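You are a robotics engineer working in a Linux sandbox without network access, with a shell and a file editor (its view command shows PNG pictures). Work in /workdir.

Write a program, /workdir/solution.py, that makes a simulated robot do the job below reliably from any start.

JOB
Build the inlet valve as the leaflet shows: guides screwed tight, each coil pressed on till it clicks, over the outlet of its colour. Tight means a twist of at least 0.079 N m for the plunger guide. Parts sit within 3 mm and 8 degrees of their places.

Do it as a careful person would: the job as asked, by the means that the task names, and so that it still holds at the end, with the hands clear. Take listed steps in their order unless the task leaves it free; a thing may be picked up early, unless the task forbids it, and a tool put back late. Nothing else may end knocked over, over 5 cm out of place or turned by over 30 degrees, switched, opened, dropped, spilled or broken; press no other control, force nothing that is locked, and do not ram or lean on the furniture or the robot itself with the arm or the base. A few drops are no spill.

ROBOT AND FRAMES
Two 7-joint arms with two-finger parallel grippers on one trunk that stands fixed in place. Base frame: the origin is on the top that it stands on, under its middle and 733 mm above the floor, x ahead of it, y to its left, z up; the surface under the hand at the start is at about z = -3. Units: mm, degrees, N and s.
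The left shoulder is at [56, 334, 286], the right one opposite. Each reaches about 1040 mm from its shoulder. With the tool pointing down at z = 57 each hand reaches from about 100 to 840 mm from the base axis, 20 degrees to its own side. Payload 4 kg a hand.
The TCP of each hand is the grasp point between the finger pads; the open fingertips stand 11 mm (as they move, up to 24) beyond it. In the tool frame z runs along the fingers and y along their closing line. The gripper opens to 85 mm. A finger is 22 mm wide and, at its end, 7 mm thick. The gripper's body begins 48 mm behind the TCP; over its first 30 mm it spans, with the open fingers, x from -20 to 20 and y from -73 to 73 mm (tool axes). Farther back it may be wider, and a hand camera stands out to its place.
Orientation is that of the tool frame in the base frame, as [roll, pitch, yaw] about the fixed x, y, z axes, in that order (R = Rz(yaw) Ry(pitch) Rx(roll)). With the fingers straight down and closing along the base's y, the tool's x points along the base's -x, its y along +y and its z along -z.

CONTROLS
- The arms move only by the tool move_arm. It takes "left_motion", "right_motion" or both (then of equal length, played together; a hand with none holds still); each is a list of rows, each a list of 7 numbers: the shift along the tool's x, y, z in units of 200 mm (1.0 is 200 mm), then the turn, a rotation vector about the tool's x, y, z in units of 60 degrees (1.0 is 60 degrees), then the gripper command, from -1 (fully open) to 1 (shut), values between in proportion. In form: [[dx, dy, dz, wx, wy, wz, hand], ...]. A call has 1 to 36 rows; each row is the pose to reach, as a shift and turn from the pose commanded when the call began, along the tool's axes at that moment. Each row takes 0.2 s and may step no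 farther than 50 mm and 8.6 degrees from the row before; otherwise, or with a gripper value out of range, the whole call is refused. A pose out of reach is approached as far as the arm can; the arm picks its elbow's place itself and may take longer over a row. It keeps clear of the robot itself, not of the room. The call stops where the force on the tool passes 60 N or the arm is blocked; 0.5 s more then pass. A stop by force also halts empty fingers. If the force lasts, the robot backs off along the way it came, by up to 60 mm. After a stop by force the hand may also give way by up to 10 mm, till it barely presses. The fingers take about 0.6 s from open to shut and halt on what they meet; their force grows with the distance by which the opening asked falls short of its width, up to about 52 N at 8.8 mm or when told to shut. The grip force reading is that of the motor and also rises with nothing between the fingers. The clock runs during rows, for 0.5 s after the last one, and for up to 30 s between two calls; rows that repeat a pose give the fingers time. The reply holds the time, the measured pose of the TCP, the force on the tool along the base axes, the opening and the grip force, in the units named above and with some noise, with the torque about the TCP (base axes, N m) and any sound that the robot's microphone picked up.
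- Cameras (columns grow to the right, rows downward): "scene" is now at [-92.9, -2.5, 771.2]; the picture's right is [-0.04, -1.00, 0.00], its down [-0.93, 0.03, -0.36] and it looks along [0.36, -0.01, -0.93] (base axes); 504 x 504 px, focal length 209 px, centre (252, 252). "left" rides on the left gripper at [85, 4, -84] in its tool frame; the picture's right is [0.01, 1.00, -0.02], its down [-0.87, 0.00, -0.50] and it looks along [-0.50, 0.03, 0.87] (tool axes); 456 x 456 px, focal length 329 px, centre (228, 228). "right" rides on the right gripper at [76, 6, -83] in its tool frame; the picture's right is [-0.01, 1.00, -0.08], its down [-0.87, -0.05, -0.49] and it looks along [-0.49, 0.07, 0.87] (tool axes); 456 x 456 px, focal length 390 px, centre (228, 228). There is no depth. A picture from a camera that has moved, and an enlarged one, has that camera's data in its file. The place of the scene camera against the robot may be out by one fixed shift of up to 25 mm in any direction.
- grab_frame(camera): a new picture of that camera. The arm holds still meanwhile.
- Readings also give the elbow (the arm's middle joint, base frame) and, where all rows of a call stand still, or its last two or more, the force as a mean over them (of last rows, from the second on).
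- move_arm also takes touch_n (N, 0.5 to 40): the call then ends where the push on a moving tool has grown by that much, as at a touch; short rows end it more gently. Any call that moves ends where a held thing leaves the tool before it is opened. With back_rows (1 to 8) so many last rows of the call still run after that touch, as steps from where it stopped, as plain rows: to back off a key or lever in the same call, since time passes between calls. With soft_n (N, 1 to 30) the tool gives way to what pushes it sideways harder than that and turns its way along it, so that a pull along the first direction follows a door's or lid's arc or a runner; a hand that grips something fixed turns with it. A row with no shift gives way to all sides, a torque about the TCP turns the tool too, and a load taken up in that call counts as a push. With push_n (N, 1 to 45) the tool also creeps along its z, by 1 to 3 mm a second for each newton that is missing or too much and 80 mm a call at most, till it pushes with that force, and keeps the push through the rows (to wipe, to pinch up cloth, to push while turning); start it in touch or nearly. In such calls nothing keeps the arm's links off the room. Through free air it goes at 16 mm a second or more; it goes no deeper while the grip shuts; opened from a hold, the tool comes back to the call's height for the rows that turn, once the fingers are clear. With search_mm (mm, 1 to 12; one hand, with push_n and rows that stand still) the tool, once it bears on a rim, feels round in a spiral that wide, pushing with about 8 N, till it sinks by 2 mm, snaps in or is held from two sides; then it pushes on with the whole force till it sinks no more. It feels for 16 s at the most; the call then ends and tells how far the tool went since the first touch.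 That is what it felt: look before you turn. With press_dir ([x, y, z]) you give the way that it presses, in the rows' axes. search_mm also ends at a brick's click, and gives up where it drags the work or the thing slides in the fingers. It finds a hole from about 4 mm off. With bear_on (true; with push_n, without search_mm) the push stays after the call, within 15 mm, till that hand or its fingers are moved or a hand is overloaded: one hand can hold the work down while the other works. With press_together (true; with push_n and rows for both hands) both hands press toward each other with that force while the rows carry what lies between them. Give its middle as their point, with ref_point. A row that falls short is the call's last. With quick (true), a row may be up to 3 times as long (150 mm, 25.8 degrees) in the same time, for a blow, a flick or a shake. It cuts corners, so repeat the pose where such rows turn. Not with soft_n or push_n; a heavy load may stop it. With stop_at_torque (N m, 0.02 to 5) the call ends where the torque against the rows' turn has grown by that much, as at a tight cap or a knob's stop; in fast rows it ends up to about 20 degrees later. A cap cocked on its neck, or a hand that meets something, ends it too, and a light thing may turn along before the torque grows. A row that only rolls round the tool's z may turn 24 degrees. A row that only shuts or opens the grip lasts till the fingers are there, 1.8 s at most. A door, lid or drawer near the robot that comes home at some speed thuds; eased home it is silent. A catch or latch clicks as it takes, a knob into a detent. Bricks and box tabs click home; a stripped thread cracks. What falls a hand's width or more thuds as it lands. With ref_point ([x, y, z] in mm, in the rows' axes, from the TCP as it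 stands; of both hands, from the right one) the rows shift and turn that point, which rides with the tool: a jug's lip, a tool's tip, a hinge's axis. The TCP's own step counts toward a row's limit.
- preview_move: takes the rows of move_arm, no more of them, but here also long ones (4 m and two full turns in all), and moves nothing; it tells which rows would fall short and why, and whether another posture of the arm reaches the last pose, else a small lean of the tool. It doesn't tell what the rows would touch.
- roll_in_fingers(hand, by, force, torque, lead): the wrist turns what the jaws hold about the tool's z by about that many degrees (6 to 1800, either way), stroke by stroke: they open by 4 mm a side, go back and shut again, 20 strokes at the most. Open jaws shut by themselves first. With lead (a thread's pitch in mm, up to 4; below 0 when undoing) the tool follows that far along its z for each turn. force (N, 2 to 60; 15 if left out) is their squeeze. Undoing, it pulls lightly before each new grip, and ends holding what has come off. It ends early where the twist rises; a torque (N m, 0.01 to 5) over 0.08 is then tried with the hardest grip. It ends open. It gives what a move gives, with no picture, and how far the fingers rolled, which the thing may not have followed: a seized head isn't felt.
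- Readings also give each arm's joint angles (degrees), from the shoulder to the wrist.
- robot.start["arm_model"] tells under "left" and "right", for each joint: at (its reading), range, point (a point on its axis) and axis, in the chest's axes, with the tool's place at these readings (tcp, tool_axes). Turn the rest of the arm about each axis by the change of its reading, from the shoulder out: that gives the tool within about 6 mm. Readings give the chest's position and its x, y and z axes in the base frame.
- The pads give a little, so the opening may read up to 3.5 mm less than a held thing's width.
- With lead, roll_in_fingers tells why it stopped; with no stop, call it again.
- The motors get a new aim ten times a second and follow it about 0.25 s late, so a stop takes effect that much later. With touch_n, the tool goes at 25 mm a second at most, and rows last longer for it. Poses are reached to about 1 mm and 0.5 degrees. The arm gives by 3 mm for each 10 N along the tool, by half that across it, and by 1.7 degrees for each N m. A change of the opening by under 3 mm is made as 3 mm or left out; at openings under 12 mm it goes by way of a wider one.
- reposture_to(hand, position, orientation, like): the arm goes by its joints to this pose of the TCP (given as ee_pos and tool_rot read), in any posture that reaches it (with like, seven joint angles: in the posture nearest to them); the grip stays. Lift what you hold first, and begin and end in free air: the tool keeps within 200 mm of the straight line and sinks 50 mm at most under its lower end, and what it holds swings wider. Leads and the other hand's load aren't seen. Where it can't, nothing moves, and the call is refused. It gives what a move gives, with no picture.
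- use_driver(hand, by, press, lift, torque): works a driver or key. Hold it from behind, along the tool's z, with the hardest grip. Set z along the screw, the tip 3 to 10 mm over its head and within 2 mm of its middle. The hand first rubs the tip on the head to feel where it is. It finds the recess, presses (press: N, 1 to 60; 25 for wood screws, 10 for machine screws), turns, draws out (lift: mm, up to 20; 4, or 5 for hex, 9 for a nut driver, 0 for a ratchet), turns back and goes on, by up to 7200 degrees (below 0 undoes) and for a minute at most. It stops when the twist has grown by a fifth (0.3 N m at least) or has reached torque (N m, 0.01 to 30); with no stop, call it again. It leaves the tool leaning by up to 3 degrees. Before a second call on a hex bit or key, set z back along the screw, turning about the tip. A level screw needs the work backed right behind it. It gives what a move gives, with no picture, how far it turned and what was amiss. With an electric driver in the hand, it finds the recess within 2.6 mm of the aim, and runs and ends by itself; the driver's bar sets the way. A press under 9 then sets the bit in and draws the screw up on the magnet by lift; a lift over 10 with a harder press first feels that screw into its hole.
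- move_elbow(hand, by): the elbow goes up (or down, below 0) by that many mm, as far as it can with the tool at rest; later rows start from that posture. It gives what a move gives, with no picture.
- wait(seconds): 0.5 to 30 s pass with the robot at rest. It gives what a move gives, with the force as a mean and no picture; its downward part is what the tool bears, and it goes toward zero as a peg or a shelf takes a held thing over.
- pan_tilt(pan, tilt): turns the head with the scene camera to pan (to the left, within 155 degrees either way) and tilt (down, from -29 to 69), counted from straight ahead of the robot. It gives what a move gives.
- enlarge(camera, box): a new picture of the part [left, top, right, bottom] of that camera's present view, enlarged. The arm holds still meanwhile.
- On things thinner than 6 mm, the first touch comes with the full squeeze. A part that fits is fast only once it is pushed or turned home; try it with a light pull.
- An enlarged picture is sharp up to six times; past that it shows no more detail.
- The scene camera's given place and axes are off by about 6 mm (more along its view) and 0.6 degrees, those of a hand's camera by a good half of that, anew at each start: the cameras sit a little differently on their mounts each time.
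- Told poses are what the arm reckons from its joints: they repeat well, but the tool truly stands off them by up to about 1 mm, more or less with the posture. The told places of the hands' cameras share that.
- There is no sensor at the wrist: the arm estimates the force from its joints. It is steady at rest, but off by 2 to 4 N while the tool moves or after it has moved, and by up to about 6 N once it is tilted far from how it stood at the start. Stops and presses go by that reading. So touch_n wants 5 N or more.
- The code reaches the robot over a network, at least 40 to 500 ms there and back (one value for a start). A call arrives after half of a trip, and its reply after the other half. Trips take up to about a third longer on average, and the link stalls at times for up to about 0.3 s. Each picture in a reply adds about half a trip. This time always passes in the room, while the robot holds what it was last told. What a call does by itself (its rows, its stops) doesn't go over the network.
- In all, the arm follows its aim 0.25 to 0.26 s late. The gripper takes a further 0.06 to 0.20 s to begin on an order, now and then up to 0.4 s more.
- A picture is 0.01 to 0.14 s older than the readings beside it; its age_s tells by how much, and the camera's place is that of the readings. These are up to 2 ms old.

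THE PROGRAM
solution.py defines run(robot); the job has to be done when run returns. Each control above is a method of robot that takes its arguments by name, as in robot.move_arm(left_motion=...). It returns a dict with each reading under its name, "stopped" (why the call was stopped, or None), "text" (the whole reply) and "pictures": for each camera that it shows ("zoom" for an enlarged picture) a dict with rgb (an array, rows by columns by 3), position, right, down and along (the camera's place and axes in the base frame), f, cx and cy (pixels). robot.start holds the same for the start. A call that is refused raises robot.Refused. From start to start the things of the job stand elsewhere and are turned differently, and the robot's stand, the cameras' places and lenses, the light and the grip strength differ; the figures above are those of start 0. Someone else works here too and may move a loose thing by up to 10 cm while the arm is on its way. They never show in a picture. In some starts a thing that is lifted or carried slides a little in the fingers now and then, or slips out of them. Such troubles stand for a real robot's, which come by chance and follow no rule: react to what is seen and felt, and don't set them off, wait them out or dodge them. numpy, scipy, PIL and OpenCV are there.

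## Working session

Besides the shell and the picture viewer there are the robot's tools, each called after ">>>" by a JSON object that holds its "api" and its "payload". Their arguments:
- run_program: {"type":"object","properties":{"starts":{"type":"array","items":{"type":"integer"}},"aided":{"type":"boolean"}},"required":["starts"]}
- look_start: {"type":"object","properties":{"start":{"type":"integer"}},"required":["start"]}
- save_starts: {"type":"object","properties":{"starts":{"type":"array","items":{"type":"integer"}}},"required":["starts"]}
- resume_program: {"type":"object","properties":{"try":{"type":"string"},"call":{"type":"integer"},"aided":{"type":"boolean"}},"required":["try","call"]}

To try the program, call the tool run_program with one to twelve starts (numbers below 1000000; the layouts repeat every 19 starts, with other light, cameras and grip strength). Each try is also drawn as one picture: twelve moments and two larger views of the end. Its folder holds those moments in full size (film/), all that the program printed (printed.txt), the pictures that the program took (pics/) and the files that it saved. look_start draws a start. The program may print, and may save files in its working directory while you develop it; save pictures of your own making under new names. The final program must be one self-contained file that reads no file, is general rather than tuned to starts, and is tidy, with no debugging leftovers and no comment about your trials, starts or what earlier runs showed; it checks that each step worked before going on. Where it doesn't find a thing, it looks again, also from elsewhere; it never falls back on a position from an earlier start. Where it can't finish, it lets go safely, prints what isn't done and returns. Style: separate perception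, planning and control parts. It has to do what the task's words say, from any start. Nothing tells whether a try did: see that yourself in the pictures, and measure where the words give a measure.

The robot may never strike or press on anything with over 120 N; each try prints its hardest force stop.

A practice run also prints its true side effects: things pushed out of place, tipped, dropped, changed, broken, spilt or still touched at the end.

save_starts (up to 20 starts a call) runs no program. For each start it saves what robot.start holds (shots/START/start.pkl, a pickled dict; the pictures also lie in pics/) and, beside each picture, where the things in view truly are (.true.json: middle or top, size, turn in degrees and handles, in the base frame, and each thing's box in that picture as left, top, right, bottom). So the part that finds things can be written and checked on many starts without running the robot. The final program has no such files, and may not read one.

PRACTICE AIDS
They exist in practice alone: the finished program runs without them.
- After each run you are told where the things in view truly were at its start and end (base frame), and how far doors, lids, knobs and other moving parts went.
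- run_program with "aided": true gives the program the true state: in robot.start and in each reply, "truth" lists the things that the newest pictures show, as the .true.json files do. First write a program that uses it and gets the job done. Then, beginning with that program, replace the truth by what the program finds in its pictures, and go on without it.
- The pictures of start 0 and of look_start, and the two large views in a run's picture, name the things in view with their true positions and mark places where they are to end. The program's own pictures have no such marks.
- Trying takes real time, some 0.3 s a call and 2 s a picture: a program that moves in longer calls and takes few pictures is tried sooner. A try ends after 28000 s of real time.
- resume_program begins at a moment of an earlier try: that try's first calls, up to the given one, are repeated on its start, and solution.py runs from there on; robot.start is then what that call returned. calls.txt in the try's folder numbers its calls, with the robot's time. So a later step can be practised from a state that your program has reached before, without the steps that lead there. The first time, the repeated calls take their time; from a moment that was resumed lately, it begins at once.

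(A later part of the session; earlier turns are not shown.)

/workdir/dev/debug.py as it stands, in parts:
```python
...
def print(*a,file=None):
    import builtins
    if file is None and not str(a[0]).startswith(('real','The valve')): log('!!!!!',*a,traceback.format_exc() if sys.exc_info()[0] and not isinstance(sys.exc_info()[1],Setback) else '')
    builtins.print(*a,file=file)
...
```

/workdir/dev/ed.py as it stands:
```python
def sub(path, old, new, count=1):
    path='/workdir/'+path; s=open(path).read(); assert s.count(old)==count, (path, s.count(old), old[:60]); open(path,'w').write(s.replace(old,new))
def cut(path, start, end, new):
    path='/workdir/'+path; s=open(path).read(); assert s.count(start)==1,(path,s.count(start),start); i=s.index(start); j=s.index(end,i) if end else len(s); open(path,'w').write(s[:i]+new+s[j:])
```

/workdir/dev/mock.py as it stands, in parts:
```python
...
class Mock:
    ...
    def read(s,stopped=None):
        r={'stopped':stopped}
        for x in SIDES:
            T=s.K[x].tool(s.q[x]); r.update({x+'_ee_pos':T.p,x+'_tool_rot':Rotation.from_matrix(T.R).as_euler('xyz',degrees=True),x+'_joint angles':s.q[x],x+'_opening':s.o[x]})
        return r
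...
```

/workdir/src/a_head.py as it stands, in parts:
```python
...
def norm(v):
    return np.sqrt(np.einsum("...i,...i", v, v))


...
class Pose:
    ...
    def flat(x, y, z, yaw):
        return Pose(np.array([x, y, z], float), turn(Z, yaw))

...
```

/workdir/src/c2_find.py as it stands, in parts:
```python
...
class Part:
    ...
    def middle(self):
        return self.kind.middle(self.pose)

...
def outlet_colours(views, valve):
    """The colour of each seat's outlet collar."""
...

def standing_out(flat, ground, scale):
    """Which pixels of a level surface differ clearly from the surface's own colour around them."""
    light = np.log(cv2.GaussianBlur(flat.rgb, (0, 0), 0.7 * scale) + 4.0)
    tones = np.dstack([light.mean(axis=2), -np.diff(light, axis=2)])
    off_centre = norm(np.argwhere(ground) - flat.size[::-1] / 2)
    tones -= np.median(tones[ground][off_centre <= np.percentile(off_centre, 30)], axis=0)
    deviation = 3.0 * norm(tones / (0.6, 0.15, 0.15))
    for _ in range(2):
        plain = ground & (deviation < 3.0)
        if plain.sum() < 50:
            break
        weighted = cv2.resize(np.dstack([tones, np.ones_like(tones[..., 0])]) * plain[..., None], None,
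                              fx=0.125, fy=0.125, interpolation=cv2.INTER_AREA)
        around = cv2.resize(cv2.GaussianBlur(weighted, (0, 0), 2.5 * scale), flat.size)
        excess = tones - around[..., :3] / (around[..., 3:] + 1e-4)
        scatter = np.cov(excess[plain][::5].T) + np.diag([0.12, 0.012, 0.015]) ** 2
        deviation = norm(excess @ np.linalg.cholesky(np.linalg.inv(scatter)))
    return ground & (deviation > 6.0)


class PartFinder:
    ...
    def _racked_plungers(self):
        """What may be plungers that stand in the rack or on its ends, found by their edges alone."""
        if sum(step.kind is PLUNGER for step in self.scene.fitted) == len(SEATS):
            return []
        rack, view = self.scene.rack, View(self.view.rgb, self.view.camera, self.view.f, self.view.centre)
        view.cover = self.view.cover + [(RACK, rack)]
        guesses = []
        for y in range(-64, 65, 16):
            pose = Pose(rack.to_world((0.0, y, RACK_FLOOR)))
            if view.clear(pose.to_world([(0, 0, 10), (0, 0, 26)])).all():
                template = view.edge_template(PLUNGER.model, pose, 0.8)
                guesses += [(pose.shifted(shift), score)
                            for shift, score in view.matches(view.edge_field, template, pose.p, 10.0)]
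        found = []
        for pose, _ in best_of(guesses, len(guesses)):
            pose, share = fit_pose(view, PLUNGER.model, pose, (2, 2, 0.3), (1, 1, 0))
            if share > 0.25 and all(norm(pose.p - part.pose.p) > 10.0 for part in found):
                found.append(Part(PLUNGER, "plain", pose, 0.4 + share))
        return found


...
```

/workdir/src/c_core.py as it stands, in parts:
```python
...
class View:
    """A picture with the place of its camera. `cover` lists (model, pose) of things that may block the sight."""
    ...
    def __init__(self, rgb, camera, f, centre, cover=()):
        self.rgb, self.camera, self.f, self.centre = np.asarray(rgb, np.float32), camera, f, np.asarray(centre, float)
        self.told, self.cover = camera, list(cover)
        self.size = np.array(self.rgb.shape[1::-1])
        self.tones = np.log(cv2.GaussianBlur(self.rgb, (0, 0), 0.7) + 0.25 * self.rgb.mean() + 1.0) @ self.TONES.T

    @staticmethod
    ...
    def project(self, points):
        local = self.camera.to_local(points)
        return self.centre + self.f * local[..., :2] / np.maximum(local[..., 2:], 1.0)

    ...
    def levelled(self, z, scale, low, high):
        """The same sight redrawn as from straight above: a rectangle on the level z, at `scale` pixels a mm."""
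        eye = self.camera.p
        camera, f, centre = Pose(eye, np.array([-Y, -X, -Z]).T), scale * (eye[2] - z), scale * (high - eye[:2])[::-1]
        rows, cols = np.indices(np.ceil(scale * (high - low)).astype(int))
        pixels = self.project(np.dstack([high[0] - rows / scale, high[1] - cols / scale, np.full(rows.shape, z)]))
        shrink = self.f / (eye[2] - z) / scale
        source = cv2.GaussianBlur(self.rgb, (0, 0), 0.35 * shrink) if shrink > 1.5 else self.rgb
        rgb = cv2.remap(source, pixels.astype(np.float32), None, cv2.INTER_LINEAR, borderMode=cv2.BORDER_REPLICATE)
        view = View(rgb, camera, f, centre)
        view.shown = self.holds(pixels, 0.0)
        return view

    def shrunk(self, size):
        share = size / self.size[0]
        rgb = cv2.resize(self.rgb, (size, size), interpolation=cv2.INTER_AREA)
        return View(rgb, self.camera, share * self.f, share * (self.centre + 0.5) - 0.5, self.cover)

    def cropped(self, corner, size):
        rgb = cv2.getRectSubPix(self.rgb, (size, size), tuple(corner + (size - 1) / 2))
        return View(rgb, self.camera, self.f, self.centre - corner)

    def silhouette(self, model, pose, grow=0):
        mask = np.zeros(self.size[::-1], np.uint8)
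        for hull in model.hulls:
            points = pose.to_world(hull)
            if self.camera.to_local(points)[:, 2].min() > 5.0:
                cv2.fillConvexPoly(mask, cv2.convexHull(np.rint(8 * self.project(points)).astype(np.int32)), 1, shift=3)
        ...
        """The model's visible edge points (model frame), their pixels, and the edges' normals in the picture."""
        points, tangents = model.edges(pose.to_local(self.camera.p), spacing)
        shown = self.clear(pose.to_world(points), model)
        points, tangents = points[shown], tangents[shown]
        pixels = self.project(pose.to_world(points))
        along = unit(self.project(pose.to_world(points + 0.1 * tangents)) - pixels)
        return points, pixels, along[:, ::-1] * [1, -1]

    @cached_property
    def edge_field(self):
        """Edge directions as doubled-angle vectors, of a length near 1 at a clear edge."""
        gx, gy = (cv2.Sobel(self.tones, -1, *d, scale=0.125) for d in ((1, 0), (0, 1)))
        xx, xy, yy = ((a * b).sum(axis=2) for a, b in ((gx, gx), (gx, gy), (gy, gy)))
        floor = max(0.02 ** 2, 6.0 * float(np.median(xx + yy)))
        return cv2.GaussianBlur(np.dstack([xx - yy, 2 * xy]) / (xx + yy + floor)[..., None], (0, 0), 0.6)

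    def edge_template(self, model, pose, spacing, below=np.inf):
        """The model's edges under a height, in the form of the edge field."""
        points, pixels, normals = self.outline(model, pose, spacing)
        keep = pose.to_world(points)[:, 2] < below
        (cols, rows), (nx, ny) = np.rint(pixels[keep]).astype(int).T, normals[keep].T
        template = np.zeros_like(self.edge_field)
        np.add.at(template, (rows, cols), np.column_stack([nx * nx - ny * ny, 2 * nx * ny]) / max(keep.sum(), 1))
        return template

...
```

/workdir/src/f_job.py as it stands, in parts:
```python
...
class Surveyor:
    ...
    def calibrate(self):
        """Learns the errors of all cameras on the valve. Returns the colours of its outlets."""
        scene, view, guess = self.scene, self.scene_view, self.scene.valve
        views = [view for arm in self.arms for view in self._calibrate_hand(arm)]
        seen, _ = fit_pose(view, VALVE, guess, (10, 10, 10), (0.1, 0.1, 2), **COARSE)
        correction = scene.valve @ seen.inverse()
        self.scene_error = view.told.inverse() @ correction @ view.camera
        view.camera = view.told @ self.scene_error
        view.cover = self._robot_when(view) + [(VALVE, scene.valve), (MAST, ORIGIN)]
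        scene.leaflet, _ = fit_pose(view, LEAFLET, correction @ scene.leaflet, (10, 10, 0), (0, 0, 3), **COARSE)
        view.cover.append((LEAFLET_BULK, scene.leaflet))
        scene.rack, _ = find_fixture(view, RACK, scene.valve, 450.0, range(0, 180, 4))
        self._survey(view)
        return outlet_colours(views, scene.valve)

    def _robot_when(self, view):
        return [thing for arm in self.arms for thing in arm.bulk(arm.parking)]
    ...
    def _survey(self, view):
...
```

```bash
cd /workdir && cat src/d_kin.py src/d2_plan.py
```

```text
# ======================================================================== planning


class Kinematics:
    """One arm as a chain of seven joints. Works on many postures at a time."""
    RADII = (68.0, 52.0, 46.0)
    LEAST_BEND = 14.0

    def __init__(self, start, side):
        model = start["arm_model"][side]
        chest = Pose(np.array(start["chest position"], float), np.array(start["chest axes"], float).T)
        self.low, self.high = np.array(model["range"], float).T
        self.low[3] = max(self.low[3], self.LEAST_BEND)
        self.at = np.array(model["at"], float)
        self.points = chest.to_world(model["point"])
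        self.axes = unit(np.array(model["axis"]) @ chest.R.T)
        self.rest = Pose(chest.to_world(model["tcp"]), Rotation.from_matrix(
            chest.R @ np.array(model["tool_axes"], float).T).as_matrix())
        points, axes, tcp, tool = (a[0] for a in self.forward(np.zeros((1, 7))))
        self.base = points[0] * [1, 1, 0]
        self.shoulder = np.array([*points[0, :2], points[1, 2]])
        self.upper, self.fore = points[3, 2] - points[1, 2], points[5, 2] - points[3, 2]
        self.hand = tcp[2] - points[5, 2]
        self.signs = np.sign([axes[i, 1 if i % 2 else 2] for i in range(7)])
        self.upright_tool = tool
        self.pedestal = Model(Box(self.base - (58, 56, 10), self.base + (56, 56, 8)),
                              Box(self.base + (-55, 0, 0), self.base + (-15, 70 * np.sign(self.base[1]), 50)),
                              Rod(self.base, self.shoulder, 52.0))

    def forward(self, q):
        """Joint points, joint axes, TCP and tool axes for postures q (n by 7)."""
        R, t = np.tile(np.eye(3), (len(q), 1, 1)), np.zeros((len(q), 3))
        points, axes = [], []
        for i in range(7):
            points.append(R @ self.points[i] + t)
            axes.append(R @ self.axes[i])
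            R = R @ turn(self.axes[i], q[:, i] - self.at[i])
            t = points[-1] - R @ self.points[i]
        return np.stack(points, 1), np.stack(axes, 1), R @ self.rest.p + t, R @ self.rest.R

    def tool(self, q):
        _, _, p, R = self.forward(np.asarray(q, float)[None])
        return Pose(p[0], R[0])

    def bulk(self, q):
        """The arm's base and links at a posture, as a model in the base frame."""
        points, _, tcp, tool = (a[0] for a in self.forward(np.asarray(q, float)[None]))
        ends = self.shoulder, points[3], points[5], tcp - 150.0 * tool[:, 2]
        return Model(*self.pedestal.shapes, *[Rod(a, b, r) for a, b, r in zip(ends, ends[1:], self.RADII)])

    def follow(self, q, p, R, steps=4):
        """The postures nearest to q that put the tool at (p, R), and whether each does."""
        q = np.array(q, float)
        for step in range(steps + 1):
            points, axes, tcp, tool = self.forward(q)
            miss = np.hstack([(p - tcp) / 300.0, np.radians(to_rotvec(R @ tool.transpose(0, 2, 1)))])
            if step == steps:
                return q, norm(miss) < 0.003
            J = np.concatenate([np.cross(axes, tcp[:, None] - points) / 300.0, axes], 2)
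            dq = J @ np.linalg.solve(J.transpose(0, 2, 1) @ J + 1e-4 * np.eye(6), miss[..., None])
            q += np.clip(np.degrees(dq[..., 0]), -20.0, 20.0)

    def solve(self, p, R, swivel):
        """Postures for tool poses (p, R), with the elbow swivelled from its highest place."""
        reach = p - self.hand * R[:, :, 2] - self.shoulder
        length, along = norm(reach)[:, None], unit(reach)
        foot = np.minimum((self.upper ** 2 - self.fore ** 2 + length ** 2) / (2 * length), self.upper - 1.0)
        up = unit(Z - along * along[:, 2:])
        a = np.radians(swivel)[:, None]
        elbow = foot * along + np.sqrt(self.upper ** 2 - foot ** 2) * (np.cos(a) * up + np.sin(a) * np.cross(along, up))
        upper, fore = unit(elbow), unit(reach - elbow)
        hinge = unit(np.cross(upper, fore))
        frames = [np.stack([np.cross(hinge, link), hinge, link], 2) for link in (upper, fore)]
        wrist = frames[1].transpose(0, 2, 1) @ R @ self.upright_tool.T
        leans_back = np.sum(upper[:, :2] * along[:, :2], axis=1) < 0
        angles = np.column_stack([self._zyz(frames[0], leans_back), angle_between(upper, fore), self._zyz(wrist)])
        q, reached = self.follow(wrap(angles * self.signs), p, R)
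        return wrap(q), reached

    def hanging(self, heading, radius, height):
        """The plain posture with the tool pointing down, at a heading and a distance from the arm's base."""
        R = turn(Z, heading)
        q, _ = self.solve((self.base + R @ (radius, 0.0, height))[None], (R @ DOWN)[None], [0.0])
        return np.append(q[0, :6], 140.0)

    @staticmethod
    def _zyz(M, flip=False):
        s = np.where(flip, -1.0, 1.0)
        return np.degrees(np.column_stack([np.arctan2(s * M[:, 1, 2], s * M[:, 0, 2]),
                                           s * np.arccos(np.clip(M[:, 2, 2], -1, 1)),
                                           np.arctan2(s * M[:, 2, 1], -s * M[:, 2, 0])]))

    def margin(self, q):
        """Degrees left to the nearest joint limit."""
        return np.minimum(q - self.low, self.high - q).min(axis=-1)



WIDE_OPEN = 85.0
STAND_OFF = 110.0


@dataclass(eq=False)
class Option:
    """A pose for the tool, reached in a straight line from a waiting pose `back` from it."""
    tool: Pose
    cost: float = 0.0
    back: np.ndarray = field(default_factory=lambda: np.zeros(3))
    closed: float = WIDE_OPEN
    opening: float = WIDE_OPEN

    @property
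    def waiting(self):
        return self.tool.shifted(self.back)


@dataclass(eq=False)
class Plan:
    """An option with the arm that takes it and that arm's posture at the waiting pose."""
    arm: object
    option: Option
    joints: np.ndarray
    cost: float


def pinches(tips, R, width, cost):
    """Options that bring the fingertips to a point, with more or less room beside the part."""
    tool = Pose(tips, R).advanced(-fingertip(width))
    for spare, dearer in ((14.0, 0.0), (6.0, 0.7)):
        yield Option(tool, cost + dearer, -STAND_OFF * tool.axis, width, width + spare)


def end_grasps(kind, pose, by_foot=False, leans=(0, 15, -15, 30, -30, 45, -45)):
    """Grasps along a part's axis: over its top, or over its foot."""
    spins = [side + off for side in (0, 180) for off in (0, 15, -15, 30, -30)] if kind.terminals else range(0, 360, 15)
    width, height = (kind.width_between(0, kind.waist), kind.waist - 4) if by_foot else (kind.width, kind.hold + 4)
    shallower = -kind.waist / 3 if by_foot else (kind.length - kind.hold) / 3
    for spin, lean, shallow, aside in product(spins, leans, (0, 1), (0.0, 3.5, -3.5, 6.5, -6.5)):
        R = turn(Z, spin) @ turn(Y, lean) @ (np.eye(3) if by_foot else DOWN)
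        cost = (abs(lean) + 30 * (abs(lean) > 15)) / 7.0 + 1.5 * shallow + (aside / 4.0) ** 2
        cost += abs(wrap(2.0 * spin)) / 40.0 * bool(kind.terminals)
        tips = (height + shallow * shallower) * Z + R @ (aside, 0.0, 4.0)
        yield from pinches(pose.to_world(tips), pose.R @ R, width, cost)


def side_grasps(kind, pose):
    """Grasps across a lying part. Those near its foot leave its top free for the other hand."""
    across = unit(np.cross(pose.axis, Z))
    frame = np.column_stack([pose.axis, across, np.cross(pose.axis, across)])
    heights = [(kind.waist - 11.0 + share * (kind.length - kind.waist), dearer)
               for share, dearer in ((0.0, 0.0), (0.2, 2.0), (0.5, 8.0), (1.0, 9.0))]
    for (height, dearer), roll, pitch, half_turn, depth in product(
            heights + [(-5.0, 12.0), (kind.length + 5.0, 13.0)], (0, 10, -10, 20, -20, 32, -32),
            (0, 13, -13, 26, -26, 40, -40), (0, 180), (0.65, 0.45, 0.3)):
        width = kind.width_between(height - 11.0, height + 11.0)
        R = frame @ turn(X, roll) @ turn(Y, pitch) @ turn(Z, half_turn)
        cost = dearer + angle_between(R[:, 2], -Z) / 20.0 + abs(pitch) / 15.0 + 5.0 * (0.65 - depth)
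        yield from pinches(pose.advanced(height).p + (depth * width / 2 + 0.4) * R[:, 2], R, width, cost)


def lengthwise_grasps(kind, pose):
    """Grasps by the two ends of a lying part, which serve only to move it to an easier place."""
    along = unit(pose.axis * (1, 1, 0))
    middle = kind.middle(pose) * (1, 1, 0) + kind.lowest(pose) * Z
    for lean, y, aside in product((0, 15, -15, 30, -30, 42, -42), (along, -along), (0.0, 5.0, -5.0, 9.0, -9.0)):
        R = np.column_stack([np.cross(y, -Z), y, -Z]) @ turn(Y, lean)
        tips = middle + (2.5 + 11.0 * abs(R[2, 0])) * Z + 3.0 * R[:, 2] * (1, 1, 0) + aside * np.cross(y, Z)
        yield from pinches(tips, R, kind.length + 1.0, 9.0 + abs(lean) / 10.0 + abs(aside) / 2.0)


def grasps(part):
    kind, pose, tilt = part.kind, part.pose, part.tilt
    if tilt < 65.0 or tilt > 125.0:
        yield from end_grasps(kind, pose, by_foot=tilt > 90.0)
    if 30.0 < tilt < 150.0:
        yield from side_grasps(kind, pose)
    if 70.0 < tilt < 110.0:
        yield from lengthwise_grasps(kind, pose)


def placings(held, targets, rise):
    """Options that lower a held part onto each of the poses `targets`."""
    return [Option(target @ held.grip.inverse(), 0.0, rise * Z, held.width, held.width + 8.0) for target in targets]


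def set_downs(held, spots):
    """Options that set a held part on one of some spots: upright or as it lay, or else just as it hangs."""
    part, hand = held.part, hand_model(round(held.width)).corners
    rests = (ORIGIN.R if angle_between(held.grip.axis, -Z) < 50.0 else part.pose.R, 0.0), (DOWN @ held.grip.R, 10.0)
    for (R, cost), spot, yaw in product(rests, spots, range(0, 360, 30)):
        tool = Pose.flat(*spot, yaw) @ Pose(-(part.kind.corners @ R[2]).min() * Z, R) @ held.grip.inverse()
        fall = max(0.0, spot[2] + 1.0 - tool.to_world(hand)[:, 2].min())
        if fall < 12.0:
            yield Option(tool.shifted(fall * Z), cost + fall, STAND_OFF * Z, held.width, held.width + 8.0)


def presentations(held, side):
    """Options that hold a part out in free air with its top toward the other hand, on the `side` (sign of y)."""
    for x, y, heading, rise in product((260, 330, 400, 470), (-90, 0, 90), (0, 30, -30, 60, -60), (0, 20, 40, 60)):
        axis = turn(Z, 90.0 * side + heading) @ turn(Y, -rise) @ X
        R = swing(held.grip.axis, axis)
        aside = [v - axis * (v @ axis) for v in (R[:, 2], -Z)]
        if norm(aside[0]) > 0.2:
            R = turn(axis, np.degrees(np.arctan2(np.cross(*aside) @ axis, np.dot(*aside)))) @ R
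        tool = Pose(np.array([x, y, 170.0]) - R @ held.grip.p, R)
        cost = (angle_between(tool.axis, -Z) ** 2 + (90.0 - rise) ** 2 + heading ** 2) / 1000.0
        yield Option(tool, cost + np.hypot(x - 380, y) / 100.0, -70.0 * tool.axis, held.width, held.width + 8.0)


def line_of_sight(R):
    """The direction in which a hand's camera sees best, for a tool turned so."""
    return R @ turn(Y, -22.0) @ Z


def looks_down(tool):
    return angle_between(line_of_sight(tool.R), -Z) < 50.0


def viewpoints(point, distance, things, unlike=()):
    """Options from which a hand's camera has a clear sight of a point, best from the side of some earlier views."""
    for yaw, lean, farther in product(range(0, 360, 20), (0, 15, -15, -30, -45, -60), (1.0, 1.35)):
        R = turn(Z, yaw) @ turn(Y, lean) @ DOWN
        eye = point - farther * distance * line_of_sight(R)
        if all(angle_between(eye - point, view.camera.p - point) > 30.0 for view in unlike) and not any(
                model.hides(at.to_local([point + 8.0 * Z]), at.to_local(eye))[0] for model, at in things):
            in_line = sum(max(0.6 - abs(line_of_sight(R) @ view.camera.R[:, 0]), 0.0) for view in unlike)
            cost = abs(lean) / 25.0 + 10.0 * (farther - 1.0 + in_line)
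            yield Option(Pose(eye - R @ (80.0, 5.0, -84.0), R), cost)


@lru_cache
def hand_points(closed, opening):
    """Points all over the hand for a range of openings, and the room that each needs around it."""
    boxes = list(enumerate(hand_model(opening).shapes)) + list(enumerate(hand_model(closed).shapes))[:2]
    grain = [(4.5, 0.0)] * 2 + [(7.0, 0.0)] * 2 + [(13.0, 3.0)] * 2 + [(17.0, 7.0)] * 7
    points = [box.surface(grain[i][0]) for i, box in boxes]
    return np.vstack(points), np.concatenate([np.full(len(p), grain[i][1]) for p, (i, _) in zip(points, boxes)])


class Planner:
    """Chooses among options and finds ways between postures that keep clear of everything."""
    SWIVELS = np.array([0.0, 25.0, -25.0, 50.0, -50.0, 80.0, -80.0])
    TRAVEL_HEIGHT, FAR = 230.0, 40.0

    def __init__(self, scene, arms):
        self.scene, self.arms = scene, arms
        self.failed = []

    def other(self, arm):
        return self.arms[arm is self.arms[0]]

    def gaps(self, points, room, things):
        """The least gap between each set of points and the things, after the room that the points need."""
        room = np.broadcast_to(room, points.shape[:-1])
        gaps = np.where(points[..., 2] - room > self.scene.table + 0.5, self.FAR, 0.0)
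        extent = Box(points.reshape(-1, 3).min(axis=0), points.reshape(-1, 3).max(axis=0))
        for model, pose in things:
            if extent.distance(pose.to_world(model.middle)) < model.radius + room.max() + self.FAR:
                local = pose.to_local(points)
                near = model.bounds.distance(local) - room < self.FAR
                if near.any():
                    gaps[near] = np.minimum(gaps[near], model.distance(local[near]) - room[near])
        return gaps.min(axis=-1)

    def link_gaps(self, arm, q, things):
        points, _, tcp, tool = arm.chain.forward(q)
        ends = (arm.chain.shoulder + points[:, 3]) / 2, points[:, 3], points[:, 5], tcp - 175.0 * tool[..., 2]
        line = np.concatenate([np.linspace(a, b, 7, axis=1) for a, b in zip(ends, ends[1:])], axis=1)
        return self.gaps(line, np.repeat(arm.chain.RADII, 7), things)

    def clearance(self, arm, q):
        """The gap that the whole arm, with what it holds, keeps in each of these postures."""
        things = self.scene.things() + self.other(arm).bulk() + [(arm.chain.pedestal, ORIGIN)]
        points, room = hand_points(*[round(arm.opening)] * 2)
        points, room = points[::3], room[::3]
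        if arm.held:
            load = arm.held.grip.to_world(arm.held.part.kind.model.bounds.corners)
            points, room = np.vstack([points, load]), np.append(room, np.zeros(len(load)))
        _, _, tcp, tool = arm.chain.forward(q)
        hand = tcp[:, None] + points @ tool.transpose(0, 2, 1)
        over_table = hand[..., 2].min(axis=1) - self.scene.table - 30.0
        return np.min([self.gaps(hand, room, things), self.link_gaps(arm, q, things), over_table], axis=0)

    def is_clear(self, arm, q, least):
        return self.clearance(arm, q).min() >= least

    def plans(self, options, arms, but=None, beside=None, least=1.0):
        """Yields workable plans, the better ones first and those that may brush a loose part last.

        `but` is the part to be gripped, and `beside` the other arm's bulk where that arm is not parked.
        """
        options, ready = sorted(options, key=lambda option: option.cost), []
        things = self.scene.fixtures() + (beside or []) + [(arm.chain.pedestal, ORIGIN) for arm in self.arms]
        if but and but.kind.terminals:
            things.append((Model(*but.kind.terminals), but.pose))
        for first in range(0, len(options), 48):
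            batch = options[first:first + 48]
            free = [(option, min(gap, self._hand_gap(option, self.scene.parts(but))))
                    for option in batch if (gap := self._hand_gap(option, things)) >= least]
            for arm in arms:
                parked = [] if beside else self.other(arm).bulk(self.other(arm).parking)
                usable = [(option, gap) for option, gap in free if self._hand_gap(option, parked) >= 5.0]
                ready += self._postures(arm, *zip(*usable), things + parked) if usable else []
            ready.sort(key=lambda plan: plan.cost)
            while ready and (first + 48 >= len(options) or ready[0].cost < batch[-1].cost + 2.5):
                yield ready.pop(0)

    def best(self, options, arms, **details):
        return next(self.plans(options, arms, **details), None)

    def in_the_way(self, plan, part):
        """The other loose parts that the hand may brush as it grips a part."""
        return [other for other in self.scene.loose
                if other is not part and self._hand_gap(plan.option, [(other.kind.model, other.pose)]) < 1.0]

    def _hand_gap(self, option, things):
        points, room = hand_points(round(option.closed), round(option.opening))
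        shares = np.array([0.0, 0.15, 0.5, 1.0][:4 if option.back.any() else 1])
        swept = option.tool.to_world(points) + shares[:, None, None] * option.back
        return self.gaps(swept, room, things).min()

    def _postures(self, arm, options, gaps, things):
        """For each option that the arm can take, the plan with its best posture."""
        index, swivel = (a.ravel() for a in np.meshgrid(range(len(options)), self.SWIVELS))
        p, R, back = (np.array(a)[index] for a in zip(*((o.tool.p, o.tool.R, o.back) for o in options)))
        q, works = arm.chain.solve(p, R, swivel)
        margin, room = np.inf, np.inf
        for share in (0.0, 0.5, 1.0):
            q, reached = arm.chain.follow(q, p + share * back, R)
            works, margin = works & reached, np.minimum(margin, arm.chain.margin(q))
            room = np.minimum(room, self.link_gaps(arm, q, things))
        cost = np.array([option.cost + self._failures(arm, option) + 0.6 * max(6.0 - gap, 0.0) + 15.0 * (gap < 1.0)
                         for option, gap in zip(options, gaps)])
        cost = (cost[index] + (swivel / 40.0) ** 2 + np.maximum(20.0 - margin, 0.0) / 8.0 + (self.FAR - room) / 15.0
                + np.abs(q - arm.joints).max(axis=1) / 150.0)
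        best = {index[i]: i for i in np.argsort(-cost) if works[i] and margin[i] > 4.0 and room[i] > 8.0}
        return [Plan(arm, options[k], q[i], cost[i]) for k, i in best.items()]

    def _failures(self, arm, option):
        return sum(4.0 for plan in self.failed if plan.arm is arm
                   and norm(plan.option.tool.p - option.tool.p) < 15.0 and plan.option.tool.turn_to(option.tool) < 20.0)

    def trace(self, arm, q, start, goal):
        """The postures on a straight line of the tool, for as long as the arm can follow it."""
        postures = [q]
        for share in np.linspace(0, 1, 2 + int(max(norm(goal.p - start.p) / 25.0, start.turn_to(goal) / 8.0)))[1:]:
            pose = start.toward(goal, share)
            q, reached = arm.chain.follow(postures[-1][None], pose.p, pose.R, 3)
            if not reached[0] or arm.chain.margin(q)[0] < 3.0:
                break
            postures.append(q[0])
        return np.array(postures)

    def arrival(self, plan):
        return self.trace(plan.arm, plan.joints, plan.option.waiting, plan.option.tool)[-1]

    def can_go_straight(self, plan):
        arm, goal = plan.arm, plan.option.waiting
        postures = self.trace(arm, arm.joints, arm.tool, goal)
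        end = arm.chain.tool(postures[-1])
        return (norm(end.p - goal.p) < 2.0 and end.turn_to(goal) < 1.0
                and np.abs(postures[-1] - plan.joints).max() < 45.0 and self.is_clear(arm, postures[1:], 5.0))

    def low_route(self, plan):
        """Postures by which the arm can swing right to a plan's waiting pose with room to spare, or none."""
        ends = plan.arm, plan.arm.joints, plan.joints
        return [] if self._tightness(*ends) else self._legs(*ends)

    def raised(self, arm, q):
        """The posture after lifting the tool as far toward the travelling height as it will go."""
        tool, ends = arm.chain.tool(q), [q]
        rise = self.TRAVEL_HEIGHT - tool.p[2]
        for aside in [ORIGIN.p, *(0.7 * circle(8))] if rise > 5.0 else []:
            postures = self.trace(arm, q, tool, tool.shifted(rise * (Z + aside)))
            if len(postures) > 1 and self.is_clear(arm, postures[1:], 3.0):
                ends.append(postures[-1])
                is_high = arm.chain.tool(ends[-1]).p[2] > self.TRAVEL_HEIGHT - 30.0
                if is_high and self.is_clear(arm, postures[-1:], 15.0):
                    return ends[-1]
        return max(ends, key=lambda end: arm.chain.tool(end).p[2])

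    def route(self, arm, goal):
        """Postures through which the arm can go by its joints to the goal, or None."""
        nodes = np.array([arm.joints, goal, *arm.trail, *self._hubs(arm, goal)])
        cost, checked = np.abs(nodes[:, None] - nodes).max(axis=2) + 15.0, set()
        while True:
            _, before = dijkstra(cost, indices=0, return_predecessors=True)
            if before[1] < 0:
                return None
            path = [1]
            while path[0]:
                path.insert(0, before[path[0]])
            swings = list(zip(path, path[1:]))
            if checked.issuperset(swings):
                return [q for a, b in swings for q in self._legs(arm, nodes[a], nodes[b])]
            a, b = next(ends for ends in reversed(swings) if ends not in checked)
            cost[a, b] = cost[b, a] = cost[a, b] + self._tightness(arm, nodes[a], nodes[b])
            checked |= {(a, b), (b, a)}

    def _hubs(self, arm, goal):
        """High postures around the arm's base, with the hand rolled as it is at either end of the way."""
        for heading, (radius, height) in product(range(-150, 151, 30), ((210, 400), (400, 380))):
            q = arm.chain.hanging(heading, radius, height)
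            for roll in {arm.joints[6], goal[6]}:
                if self.is_clear(arm, np.append(q[:6], roll)[None], 20.0):
                    yield np.append(q[:6], roll)

    def _tightness(self, arm, a, b):
        """What a swing costs for passing close to things: nothing, much, or infinitely much."""
        gaps = self.clearance(arm, np.linspace(a, b, 3 + int(np.abs(b - a).max() / 4.0)))
        edge = 1 + len(gaps) // 6
        if gaps.min() >= 3.0 and gaps[edge:-edge].min() >= 12.0:
            return 0.0
        return 1000.0 if gaps.min() >= min(5.0, gaps[0] - 1.0, gaps[-1] - 1.0) else np.inf

    def _legs(self, arm, a, b):
        """A swing cut into legs on which the tool stays near the straight line."""
        tcp = arm.chain.forward(np.linspace(a, b, 9))[2]
        if Rod(tcp[0], tcp[-1] + 0.1).distance(tcp).max() < 120.0 and tcp[:, 2].min() > tcp[::8, 2].min() - 30.0:
            return [b]
        return self._legs(arm, a, (a + b) / 2) + self._legs(arm, (a + b) / 2, b)
```

```bash
cd /workdir && ls data | head -5; sed -i "s#'/workdir/data/m0.pkl'#sorted(glob.glob('/workdir/data/m*.pkl'))[0]#" dev/t_mem.py && python3 dev/t_mem.py runs/046_start214
```

```text
fix.pkl
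m100.pkl
m101.pkl
m102.pkl
m103.pkl
import                 now 97 peak 97 MB  cpu 0.6
(1512, 2016, 3)
tiles                  now 110 peak 125 MB  cpu 0.7
view                   now 183 peak 218 MB  cpu 0.8
valve                  now 185 peak 256 MB  cpu 3.7
leaflet                now 192 peak 260 MB  cpu 5.3
rack                   now 192 peak 260 MB  cpu 6.7
finder                 now 337 peak 570 MB  cpu 8.0
parts                  now 299 peak 472 MB  cpu 16.4
[395.58  46.68  -4.  ] [617.85  48.84  -4.  ] [415.95 281.21  -4.  ] 19809 1142345
p(412.0,236.0)0.892 p(419.3,325.8)0.864 p(415.5,280.9)0.863 cg(529.9,-148.5)1.009 cr(530.7,-65.7)1.037 cb(448.8,-284.6)0.955 g/103(541.2,41.6)0.867 g/103(484.7,202.0)0.842 g/103(152.4,92.4)0.846 p/90(109.3,-21.6)0.492 s(346.3,-272.5)1.055 p(101.8,21.6)0.535 d/103(105.9,9.0)0.491 p/90(125.0,-300.5)0.639 d(555.2,209.7)1.058 p/90(175.7,-406.0)0.558 p/90(50.3,-44.0)0.514 d(262.0,310.5)1.091 d(324.8,199.8)1.088 p/90(101.0,-22.4)0.430 p/90(125.0,-326.3)0.478 p/90(24.6,-55.6)0.381 p(145.0,-370.3)0.400 p(130.0,-346.2)0.457
```

```bash
cd /workdir && for s in 210 212 214 215 217 219; do python3 dev/t_mem.py runs/046_start$s > /tmp/before_$s.txt; done
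cat > /tmp/e.py <<'EOF'
exec(open('/workdir/dev/ed.py').read())
c='/workdir/src/c_core.py'; f='/workdir/src/c2_find.py'; j='/workdir/src/f_job.py'
sub(c,'''        self.rgb, self.camera, self.f, self.centre = np.asarray(rgb, np.float32), camera, f, np.asarray(centre, float)
''','''        self.rgb, self.camera, self.f, self.centre = np.asarray(rgb), camera, f, np.asarray(centre, float)
''')
sub(c,'''        self.tones = np.log(cv2.GaussianBlur(self.rgb, (0, 0), 0.7) + 0.25 * self.rgb.mean() + 1.0) @ self.TONES.T
''','')
sub(c,'''        rows, cols = np.indices(np.ceil(scale * (high - low)).astype(int))
        pixels = self.project(np.dstack([high[0] - rows / scale, high[1] - cols / scale, np.full(rows.shape, z)]))
        shrink = self.f / (eye[2] - z) / scale
        source = cv2.GaussianBlur(self.rgb, (0, 0), 0.35 * shrink) if shrink > 1.5 else self.rgb
        rgb = cv2.remap(source, pixels.astype(np.float32), None, cv2.INTER_LINEAR, borderMode=cv2.BORDER_REPLICATE)
        view = View(rgb, camera, f, centre)
''','''        rows, cols = (np.arange(count) / scale for count in np.ceil(scale * (high - low)))
        top_row = (*high, z) - np.outer(cols, Y)
        pixels = np.array([np.float32(self.project(top_row - row * X)) for row in rows])
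        source, shrink = np.float32(self.rgb), self.f / (eye[2] - z) / scale
        source = cv2.GaussianBlur(source, (0, 0), 0.35 * shrink) if shrink > 1.5 else source
        view = View(cv2.remap(source, pixels, None, cv2.INTER_LINEAR, None, cv2.BORDER_REPLICATE), camera, f, centre)
''')
sub(c,'''cv2.resize(self.rgb, (size, size), interpolation''','''cv2.resize(np.float32(self.rgb), (size, size), interpolation''')
sub(c,'''        return View(rgb, self.camera, self.f, self.centre - corner)
''','''        return View(rgb, self.camera, self.f, self.centre - corner)

    def around(self, point, size):
        """The square piece of the picture, at most so many pixels wide, that lies best around a point."""
        size = int(min(size, *self.size))
        return self.cropped(np.clip(np.rint(self.project(point) - size / 2), 0, self.size - size), size)
''')
sub(c,'''    @cached_property
    def edge_field(self):''','''    @cached_property
    def tones(self):
        """Brightness and two colour differences, on a scale that depends little on the light."""
        light = cv2.GaussianBlur(np.float32(self.rgb), (0, 0), 0.7)
        light += 0.25 * self.rgb.mean() + 1.0
        return np.log(light, out=light) @ self.TONES.T

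    @cached_property
    def edge_field(self):''')
sub(f,'''def standing_out(flat, ground, scale):
    """Which pixels of a level surface differ clearly from the surface's own colour around them."""
    light = np.log(cv2.GaussianBlur(flat.rgb, (0, 0), 0.7 * scale) + 4.0)
    tones = np.dstack([light.mean(axis=2), -np.diff(light, axis=2)])
    off_centre = norm(np.argwhere(ground) - flat.size[::-1] / 2)
    tones -= np.median(tones[ground][off_centre <= np.percentile(off_centre, 30)], axis=0)
    deviation = 3.0 * norm(tones / (0.6, 0.15, 0.15))
    for _ in range(2):
        plain = ground & (deviation < 3.0)
        if plain.sum() < 50:
            break
        weighted = cv2.resize(np.dstack([tones, np.ones_like(tones[..., 0])]) * plain[..., None], None,
                              fx=0.125, fy=0.125, interpolation=cv2.INTER_AREA)
        around = cv2.resize(cv2.GaussianBlur(weighted, (0, 0), 2.5 * scale), flat.size)
        excess = tones - around[..., :3] / (around[..., 3:] + 1e-4)
        scatter = np.cov(excess[plain][::5].T) + np.diag([0.12, 0.012, 0.015]) ** 2
        deviation = norm(excess @ np.linalg.cholesky(np.linalg.inv(scatter)))
    return ground & (deviation > 6.0)
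''','''def middle_of(ground):
    """The pixels of a mask that lie nearest to the picture's middle."""
    rows, cols = (np.arange(count, dtype=np.float32) - count / 2 for count in ground.shape)
    off_centre = np.hypot(rows[:, None], cols)
    return ground & (off_centre <= np.percentile(off_centre[ground], 30))


def deviations(tones, plain, blur):
    """How far each pixel's tones are from those of the plain pixels around it, in units of their scatter."""
    def smoothed(channel):
        small = cv2.resize(channel, None, fx=0.125, fy=0.125, interpolation=cv2.INTER_AREA)
        return cv2.resize(cv2.GaussianBlur(small, (0, 0), 0.125 * blur), plain.shape[::-1])

    excess, weight = tones.copy(), smoothed(np.float32(plain)) + 1e-4
    for channel in np.moveaxis(excess, 2, 0):
        channel -= smoothed(channel * plain) / weight
    scatter = np.cov(excess.reshape(-1, 3)[np.flatnonzero(plain)[::5]].T) + np.diag([0.12, 0.012, 0.015]) ** 2
    return norm(cv2.transform(excess, np.linalg.cholesky(np.linalg.inv(scatter)).T, excess))


def standing_out(flat, ground, scale):
    """Which pixels of a level surface differ clearly from the surface's own colour around them."""
    mix = np.array([[1 / 3, 1 / 3, 1 / 3], [1.0, -1.0, 0.0], [0.0, 1.0, -1.0]])
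    tones = cv2.transform(np.log(cv2.GaussianBlur(flat.rgb, (0, 0), 0.7 * scale) + 4.0), mix)
    tones -= np.median(tones[middle_of(ground)], axis=0)
    deviation = 3.0 * norm(tones / np.float32([0.6, 0.15, 0.15]))
    for _ in range(2):
        plain = ground & (deviation < 3.0)
        if plain.sum() >= 50:
            deviation = deviations(tones, plain, 20.0 * scale)
    return ground & (deviation > 6.0)
''')
sub(f,'''        rack, view = self.scene.rack, View(self.view.rgb, self.view.camera, self.view.f, self.view.centre)
''','''        rack, view = self.scene.rack, self.view.around(self.scene.rack.p, 520)
''')
sub(j,'''        self._survey(view)
        return outlet_colours(views, scene.valve)
''','''        self._survey(view)
        self.scene_view = None
        return outlet_colours(views, scene.valve)
''')
EOF
python3 /tmp/e.py; grep -n "scene_view\|\.rgb\|\.tones" src/*.py
for s in 210 212 214 215 217 219; do python3 dev/t_mem.py runs/046_start$s > /tmp/after_$s.txt; done; head -9 /tmp/after_214.txt; for s in 210 212 214 215 217 219; do echo == $s; git diff --no-index --word-diff=plain -U0 <(tail -2 /tmp/before_$s.txt) <(tail -2 /tmp/after_$s.txt) 2>/dev/null >/dev/null; python3 - <<EOF
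a,b=[open('/tmp/%s_$s.txt'%k).read().split('\n')[-3:-1] for k in ('before','after')]
print(a[0]==b[0] or (a[0],b[0])); A,B=a[1].split(),b[1].split(); print(len(A),len(B),[x for x in A if x not in B],[x for x in B if x not in A])
EOF
done
```

```text
src/c2_find.py:106:        rgb = np.vstack([view.rgb[tuple(np.int32(view.project(points[view.clear(points)])).T[::-1])]
src/c2_find.py:114:    light = np.log(cv2.GaussianBlur(flat.rgb, (0, 0), 0.7 * scale) + 4.0)
src/c2_find.py:197:        colour, area = colour_of(self.flat.rgb[blob & around]), blob.sum() / self.scale ** 2
src/c2_find.py:223:        rack, view = self.scene.rack, View(self.view.rgb, self.view.camera, self.view.f, self.view.centre)
src/c_core.py:11:        self.rgb, self.camera, self.f, self.centre = np.asarray(rgb, np.float32), camera, f, np.asarray(centre, float)
src/c_core.py:13:        self.size = np.array(self.rgb.shape[1::-1])
src/c_core.py:14:        self.tones = np.log(cv2.GaussianBlur(self.rgb, (0, 0), 0.7) + 0.25 * self.rgb.mean() + 1.0) @ self.TONES.T
src/c_core.py:45:        source = cv2.GaussianBlur(self.rgb, (0, 0), 0.35 * shrink) if shrink > 1.5 else self.rgb
src/c_core.py:53:        rgb = cv2.resize(self.rgb, (size, size), interpolation=cv2.INTER_AREA)
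src/c_core.py:57:        rgb = cv2.getRectSubPix(self.rgb, (size, size), tuple(corner + (size - 1) / 2))
src/c_core.py:88:        gx, gy = (cv2.Sobel(self.tones, -1, *d, scale=0.125) for d in ((1, 0), (0, 1)))
src/c_core.py:121:        left, profile, right = (cv2.remap(self.tones, (line + k * aside).astype(np.float32), None, cv2.INTER_CUBIC,
src/f_job.py:28:        self.scene_view, self.scene_error = None, ORIGIN
src/f_job.py:40:            view = self.scene_view = View.of(self.link.table_picture())
src/f_job.py:56:        scene, view, guess = self.scene, self.scene_view, self.scene.valve
import                 now 98 peak 98 MB  cpu 0.6
(1512, 2016, 3)
tiles                  now 111 peak 126 MB  cpu 0.7
view                   now 183 peak 218 MB  cpu 0.8
valve                  now 185 peak 256 MB  cpu 3.7
leaflet                now 185 peak 261 MB  cpu 5.3
rack                   now 192 peak 261 MB  cpu 6.7
finder                 now 338 peak 570 MB  cpu 8.0
parts                  now 299 peak 472 MB  cpu 16.3
== 210
True
21 21 [] []
== 212
True
31 31 [] []
== 214
True
24 24 [] []
== 215
True
21 21 [] []
== 217
True
15 15 [] []
== 219
True
15 15 [] []Traceback (most recent call last):
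  File "/tmp/e.py", line 3, in <module>
    sub(c,'''        self.rgb, self.camera, self.f, self.centre = np.asarray(rgb, np.float32), camera, f, np.asarray(centre, float)
    ~~~^^^^^^^^^^^^^^^^^^^^^^^^^^^^^^^^^^^^^^^^^^^^^^^^^^^^^^^^^^^^^^^^^^^^^^^^^^^^^^^^^^^^^^^^^^^^^^^^^^^^^^^^^^^^^^^^^^^^^^^^^^^^
    ''','''        self.rgb, self.camera, self.f, self.centre = np.asarray(rgb), camera, f, np.asarray(centre, float)
    ^^^^^^^^^^^^^^^^^^^^^^^^^^^^^^^^^^^^^^^^^^^^^^^^^^^^^^^^^^^^^^^^^^^^^^^^^^^^^^^^^^^^^^^^^^^^^^^^^^^^^^^^^^^^^^^^^
    ''')
    ^^^^
  File "<string>", line 2, in sub
FileNotFoundError: [Errno 2] No such file or directory: '/workdir//workdir/src/c_core.py'
```

```bash
cd /workdir && sed -i "s#'/workdir/src/#'src/#g" /tmp/e.py && python3 /tmp/e.py && cat > dev/cmp.sh <<'EOS'
for s in 210 212 214 215 217 219; do python3 dev/t_mem.py runs/046_start$s > /tmp/after_$s.txt; done; head -9 /tmp/after_214.txt; for s in 210 212 214 215 217 219; do echo == $s; python3 - <<EOF
a,b=[open('/tmp/%s_$s.txt'%k).read().split('\n')[-3:-1] for k in ('before','after')]
print(a[0]==b[0] or (a[0],b[0])); A,B=a[1].split(),b[1].split(); print(len(A),len(B),[x for x in A if x not in B],[x for x in B if x not in A])
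EOF
done
EOS
bash dev/cmp.sh
```

```text
import                 now 98 peak 98 MB  cpu 0.6
(1512, 2016, 3)
tiles                  now 111 peak 126 MB  cpu 0.7
view                   now 112 peak 112 MB  cpu 0.7
valve                  now 154 peak 232 MB  cpu 3.6
leaflet                now 151 peak 228 MB  cpu 5.2
rack                   now 151 peak 228 MB  cpu 6.7
finder                 now 204 peak 295 MB  cpu 7.3
parts                  now 229 peak 229 MB  cpu 14.7
== 210
('[276.5  -31.84  -4.  ] [493.06 -73.84  -4.  ] [268.97 203.49  -4.  ] 18073 1169672', '[276.5  -31.83  -4.  ] [493.04 -73.86  -4.  ] [268.97 203.49  -4.  ] 18051 1169638')
21 21 ['p(269.4,158.0)0.678', 'p(267.6,202.7)0.659', 'p(259.9,134.2)0.676', 'p(266.7,247.7)0.678', 'cr(343.5,-157.5)0.967', 'g/103(121.8,268.2)0.959', 'p(207.1,-416.7)0.537', 'd/103(194.9,-409.7)0.424', 'd(366.7,142.8)1.070'] ['p(269.4,158.0)0.667', 'p(267.6,202.6)0.660', 'p(259.9,134.2)0.679', 'cr(343.5,-157.5)0.968', 'g/103(121.8,268.2)0.960', 'p(207.1,-416.7)0.535', 'd/103(194.9,-409.7)0.421', 'd(366.7,142.8)1.069', 'p(267.4,248.5)0.576']
== 212
('[207.91 -69.4   -4.  ] [ 304.84 -293.81   -4.  ] [376.65  94.25  -4.  ] 29614 1028532', '[207.91 -69.4   -4.  ] [ 304.84 -293.81   -4.  ] [376.65  94.25  -4.  ] 29612 1028536')
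31 31 ['p(344.5,62.9)0.933', 'p(376.7,94.2)0.962', 'p(408.8,125.6)0.961', 'g/103(341.2,-69.7)0.858'] ['p(344.5,62.9)0.935', 'p(376.7,94.2)0.946', 'p(408.8,125.6)0.975', 'g/103(341.2,-69.7)0.859']
== 214
('[395.58  46.68  -4.  ] [617.85  48.84  -4.  ] [415.95 281.21  -4.  ] 19809 1142345', '[395.57  46.68  -4.  ] [617.84  48.84  -4.  ] [415.95 281.21  -4.  ] 19807 1142340')
24 24 ['p(412.0,236.0)0.892', 'p(419.3,325.8)0.864', 'p(415.5,280.9)0.863', 'cg(529.9,-148.5)1.009', 'd(555.2,209.7)1.058', 'p/90(50.3,-44.0)0.514'] ['p(412.0,236.0)0.890', 'p(419.3,325.8)0.888', 'p(415.5,280.9)0.858', 'cg(529.9,-148.5)1.008', 'd(555.2,209.7)1.057', 'p/90(50.3,-44.0)0.515']
== 215
True
21 21 ['p(147.1,195.9)0.843', 'p(130.6,206.3)0.746', 'p(125.4,255.1)0.772', 'p(116.1,298.1)0.785'] ['p(147.1,195.9)0.846', 'p(130.6,206.3)0.742', 'p(125.4,255.1)0.770', 'p(116.1,298.2)0.789']
== 217
('[343.24  81.49  -4.  ] [557.26 -32.05  -4.  ] [391.86 312.04  -4.  ] 17543 1127960', '[343.24  81.49  -4.  ] [557.25 -32.04  -4.  ] [391.85 312.04  -4.  ] 17562 1127976')
15 15 ['p(382.2,267.6)0.893', 'p(391.4,311.6)0.796', 'p(400.3,355.4)0.761', 'cb(635.8,224.8)0.965', 'cg(421.8,-46.6)0.965'] ['p(382.2,267.6)0.886', 'p(391.4,311.6)0.791', 'p(400.2,355.4)0.744', 'cb(635.8,224.8)0.964', 'cg(421.8,-46.6)0.966']
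== 219
('[356.02 -34.65  -4.  ] [ 591.64 -102.81   -4.  ] [402.26 195.94  -4.  ] 16850 1129091', '[356.02 -34.65  -4.  ] [ 591.64 -102.77   -4.  ] [402.26 195.94  -4.  ] 16839 1129112')
15 15 ['p(393.5,151.7)0.887', 'p(408.9,260.4)0.837', 'p(400.1,234.6)0.681'] ['p(393.5,151.7)0.858', 'p(408.9,260.5)0.845', 'p(400.1,234.6)0.683']
```

View /workdir/runs/046_start210/film.png

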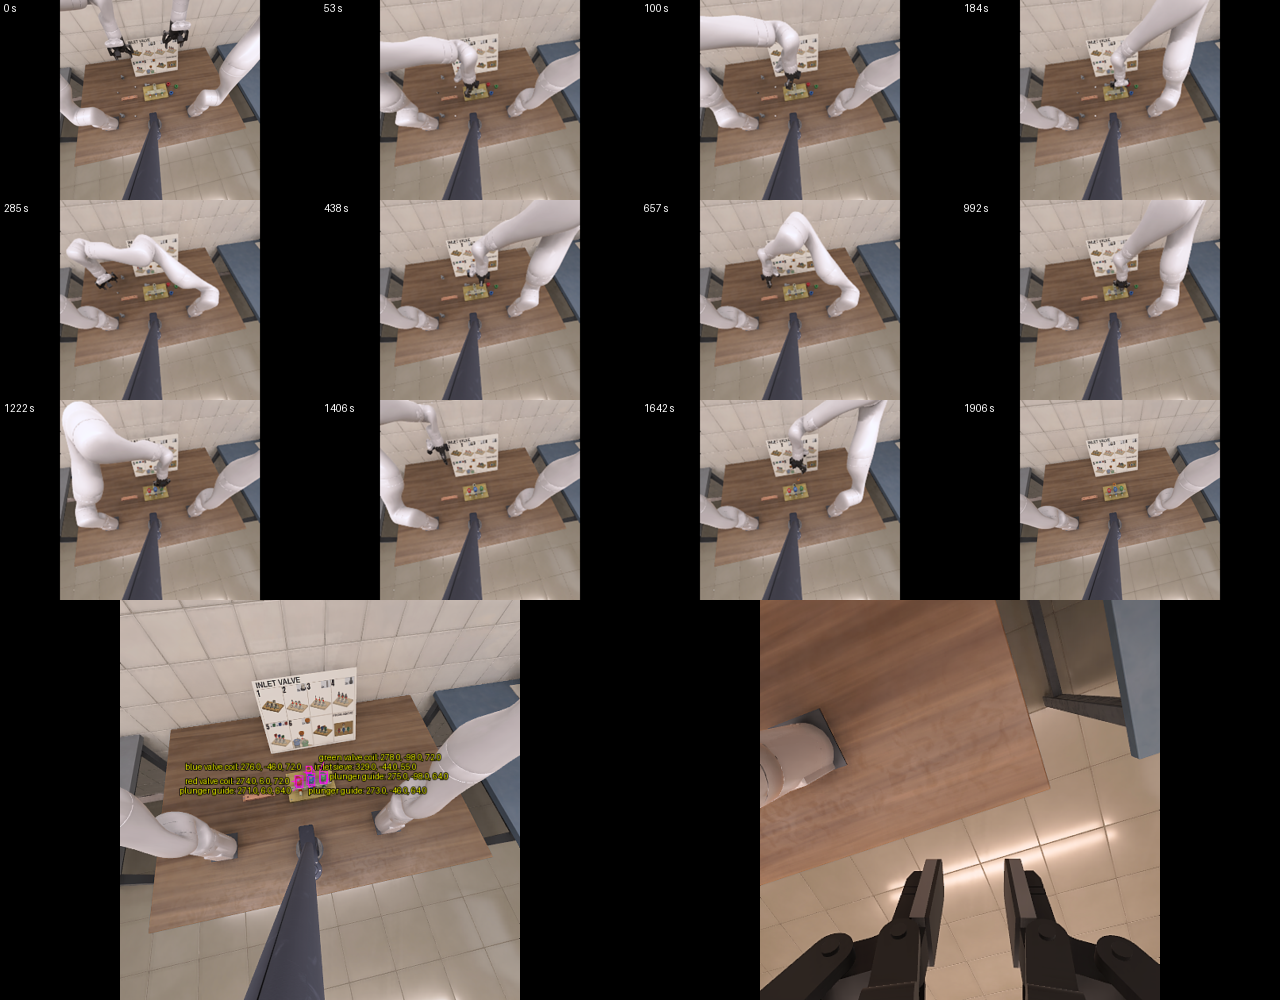

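```bash
cd /workdir && cat dev/seq.py && ls runs/046_start210/pics | grep png | awk -F_ '$1>=680' | tr '\n' ' ' | sed 's/.png//g' | cut -c1-2200
```

```text
"""seq.py run from to [run from to ...]: the hands' pictures in that range"""
exec(open('/workdir/dev/env.py').read())
ims=[]; A=sys.argv[1:]
for run,a,b in zip(A[::3],A[1::3],A[2::3]):
    for f in sorted(glob.glob(f'/workdir/runs/{run}/pics/*.png'),key=lambda f:int(os.path.basename(f).split('_')[0])):
        n=int(os.path.basename(f).split('_')[0])
        if int(a)<=n<=int(b) and json.load(open(f[:-3]+'json'))['position'][2]<650:
            ims.append(label(cv2.resize(cv2.imread(f),(190,190),interpolation=cv2.INTER_AREA),f'{run[-3:]}:{n}'))
print(len(ims)); sheet(ims[:56],8)
687_left 694_scene 695_zoom 696_zoom 697_zoom 698_zoom 699_zoom 700_zoom 701_zoom 702_zoom 703_zoom 704_zoom 705_zoom 706_zoom 711_right 714_right 717_right 720_right 723_right 734_left 740_left 743_left 750_left 758_left 761_left 773_right 776_right 784_left 790_left 802_right 815_left 823_right 824_zoom 829_zoom 844_right 845_zoom 851_zoom 862_scene 863_zoom 864_zoom 865_zoom 866_zoom 867_zoom 868_zoom 869_zoom 870_zoom 871_zoom 872_zoom 873_zoom 874_zoom 880_zoom 883_zoom 891_zoom 894_left 895_zoom 907_zoom 922_right 923_zoom 928_zoom 937_zoom 943_zoom 958_zoom 959_left 965_zoom 
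```

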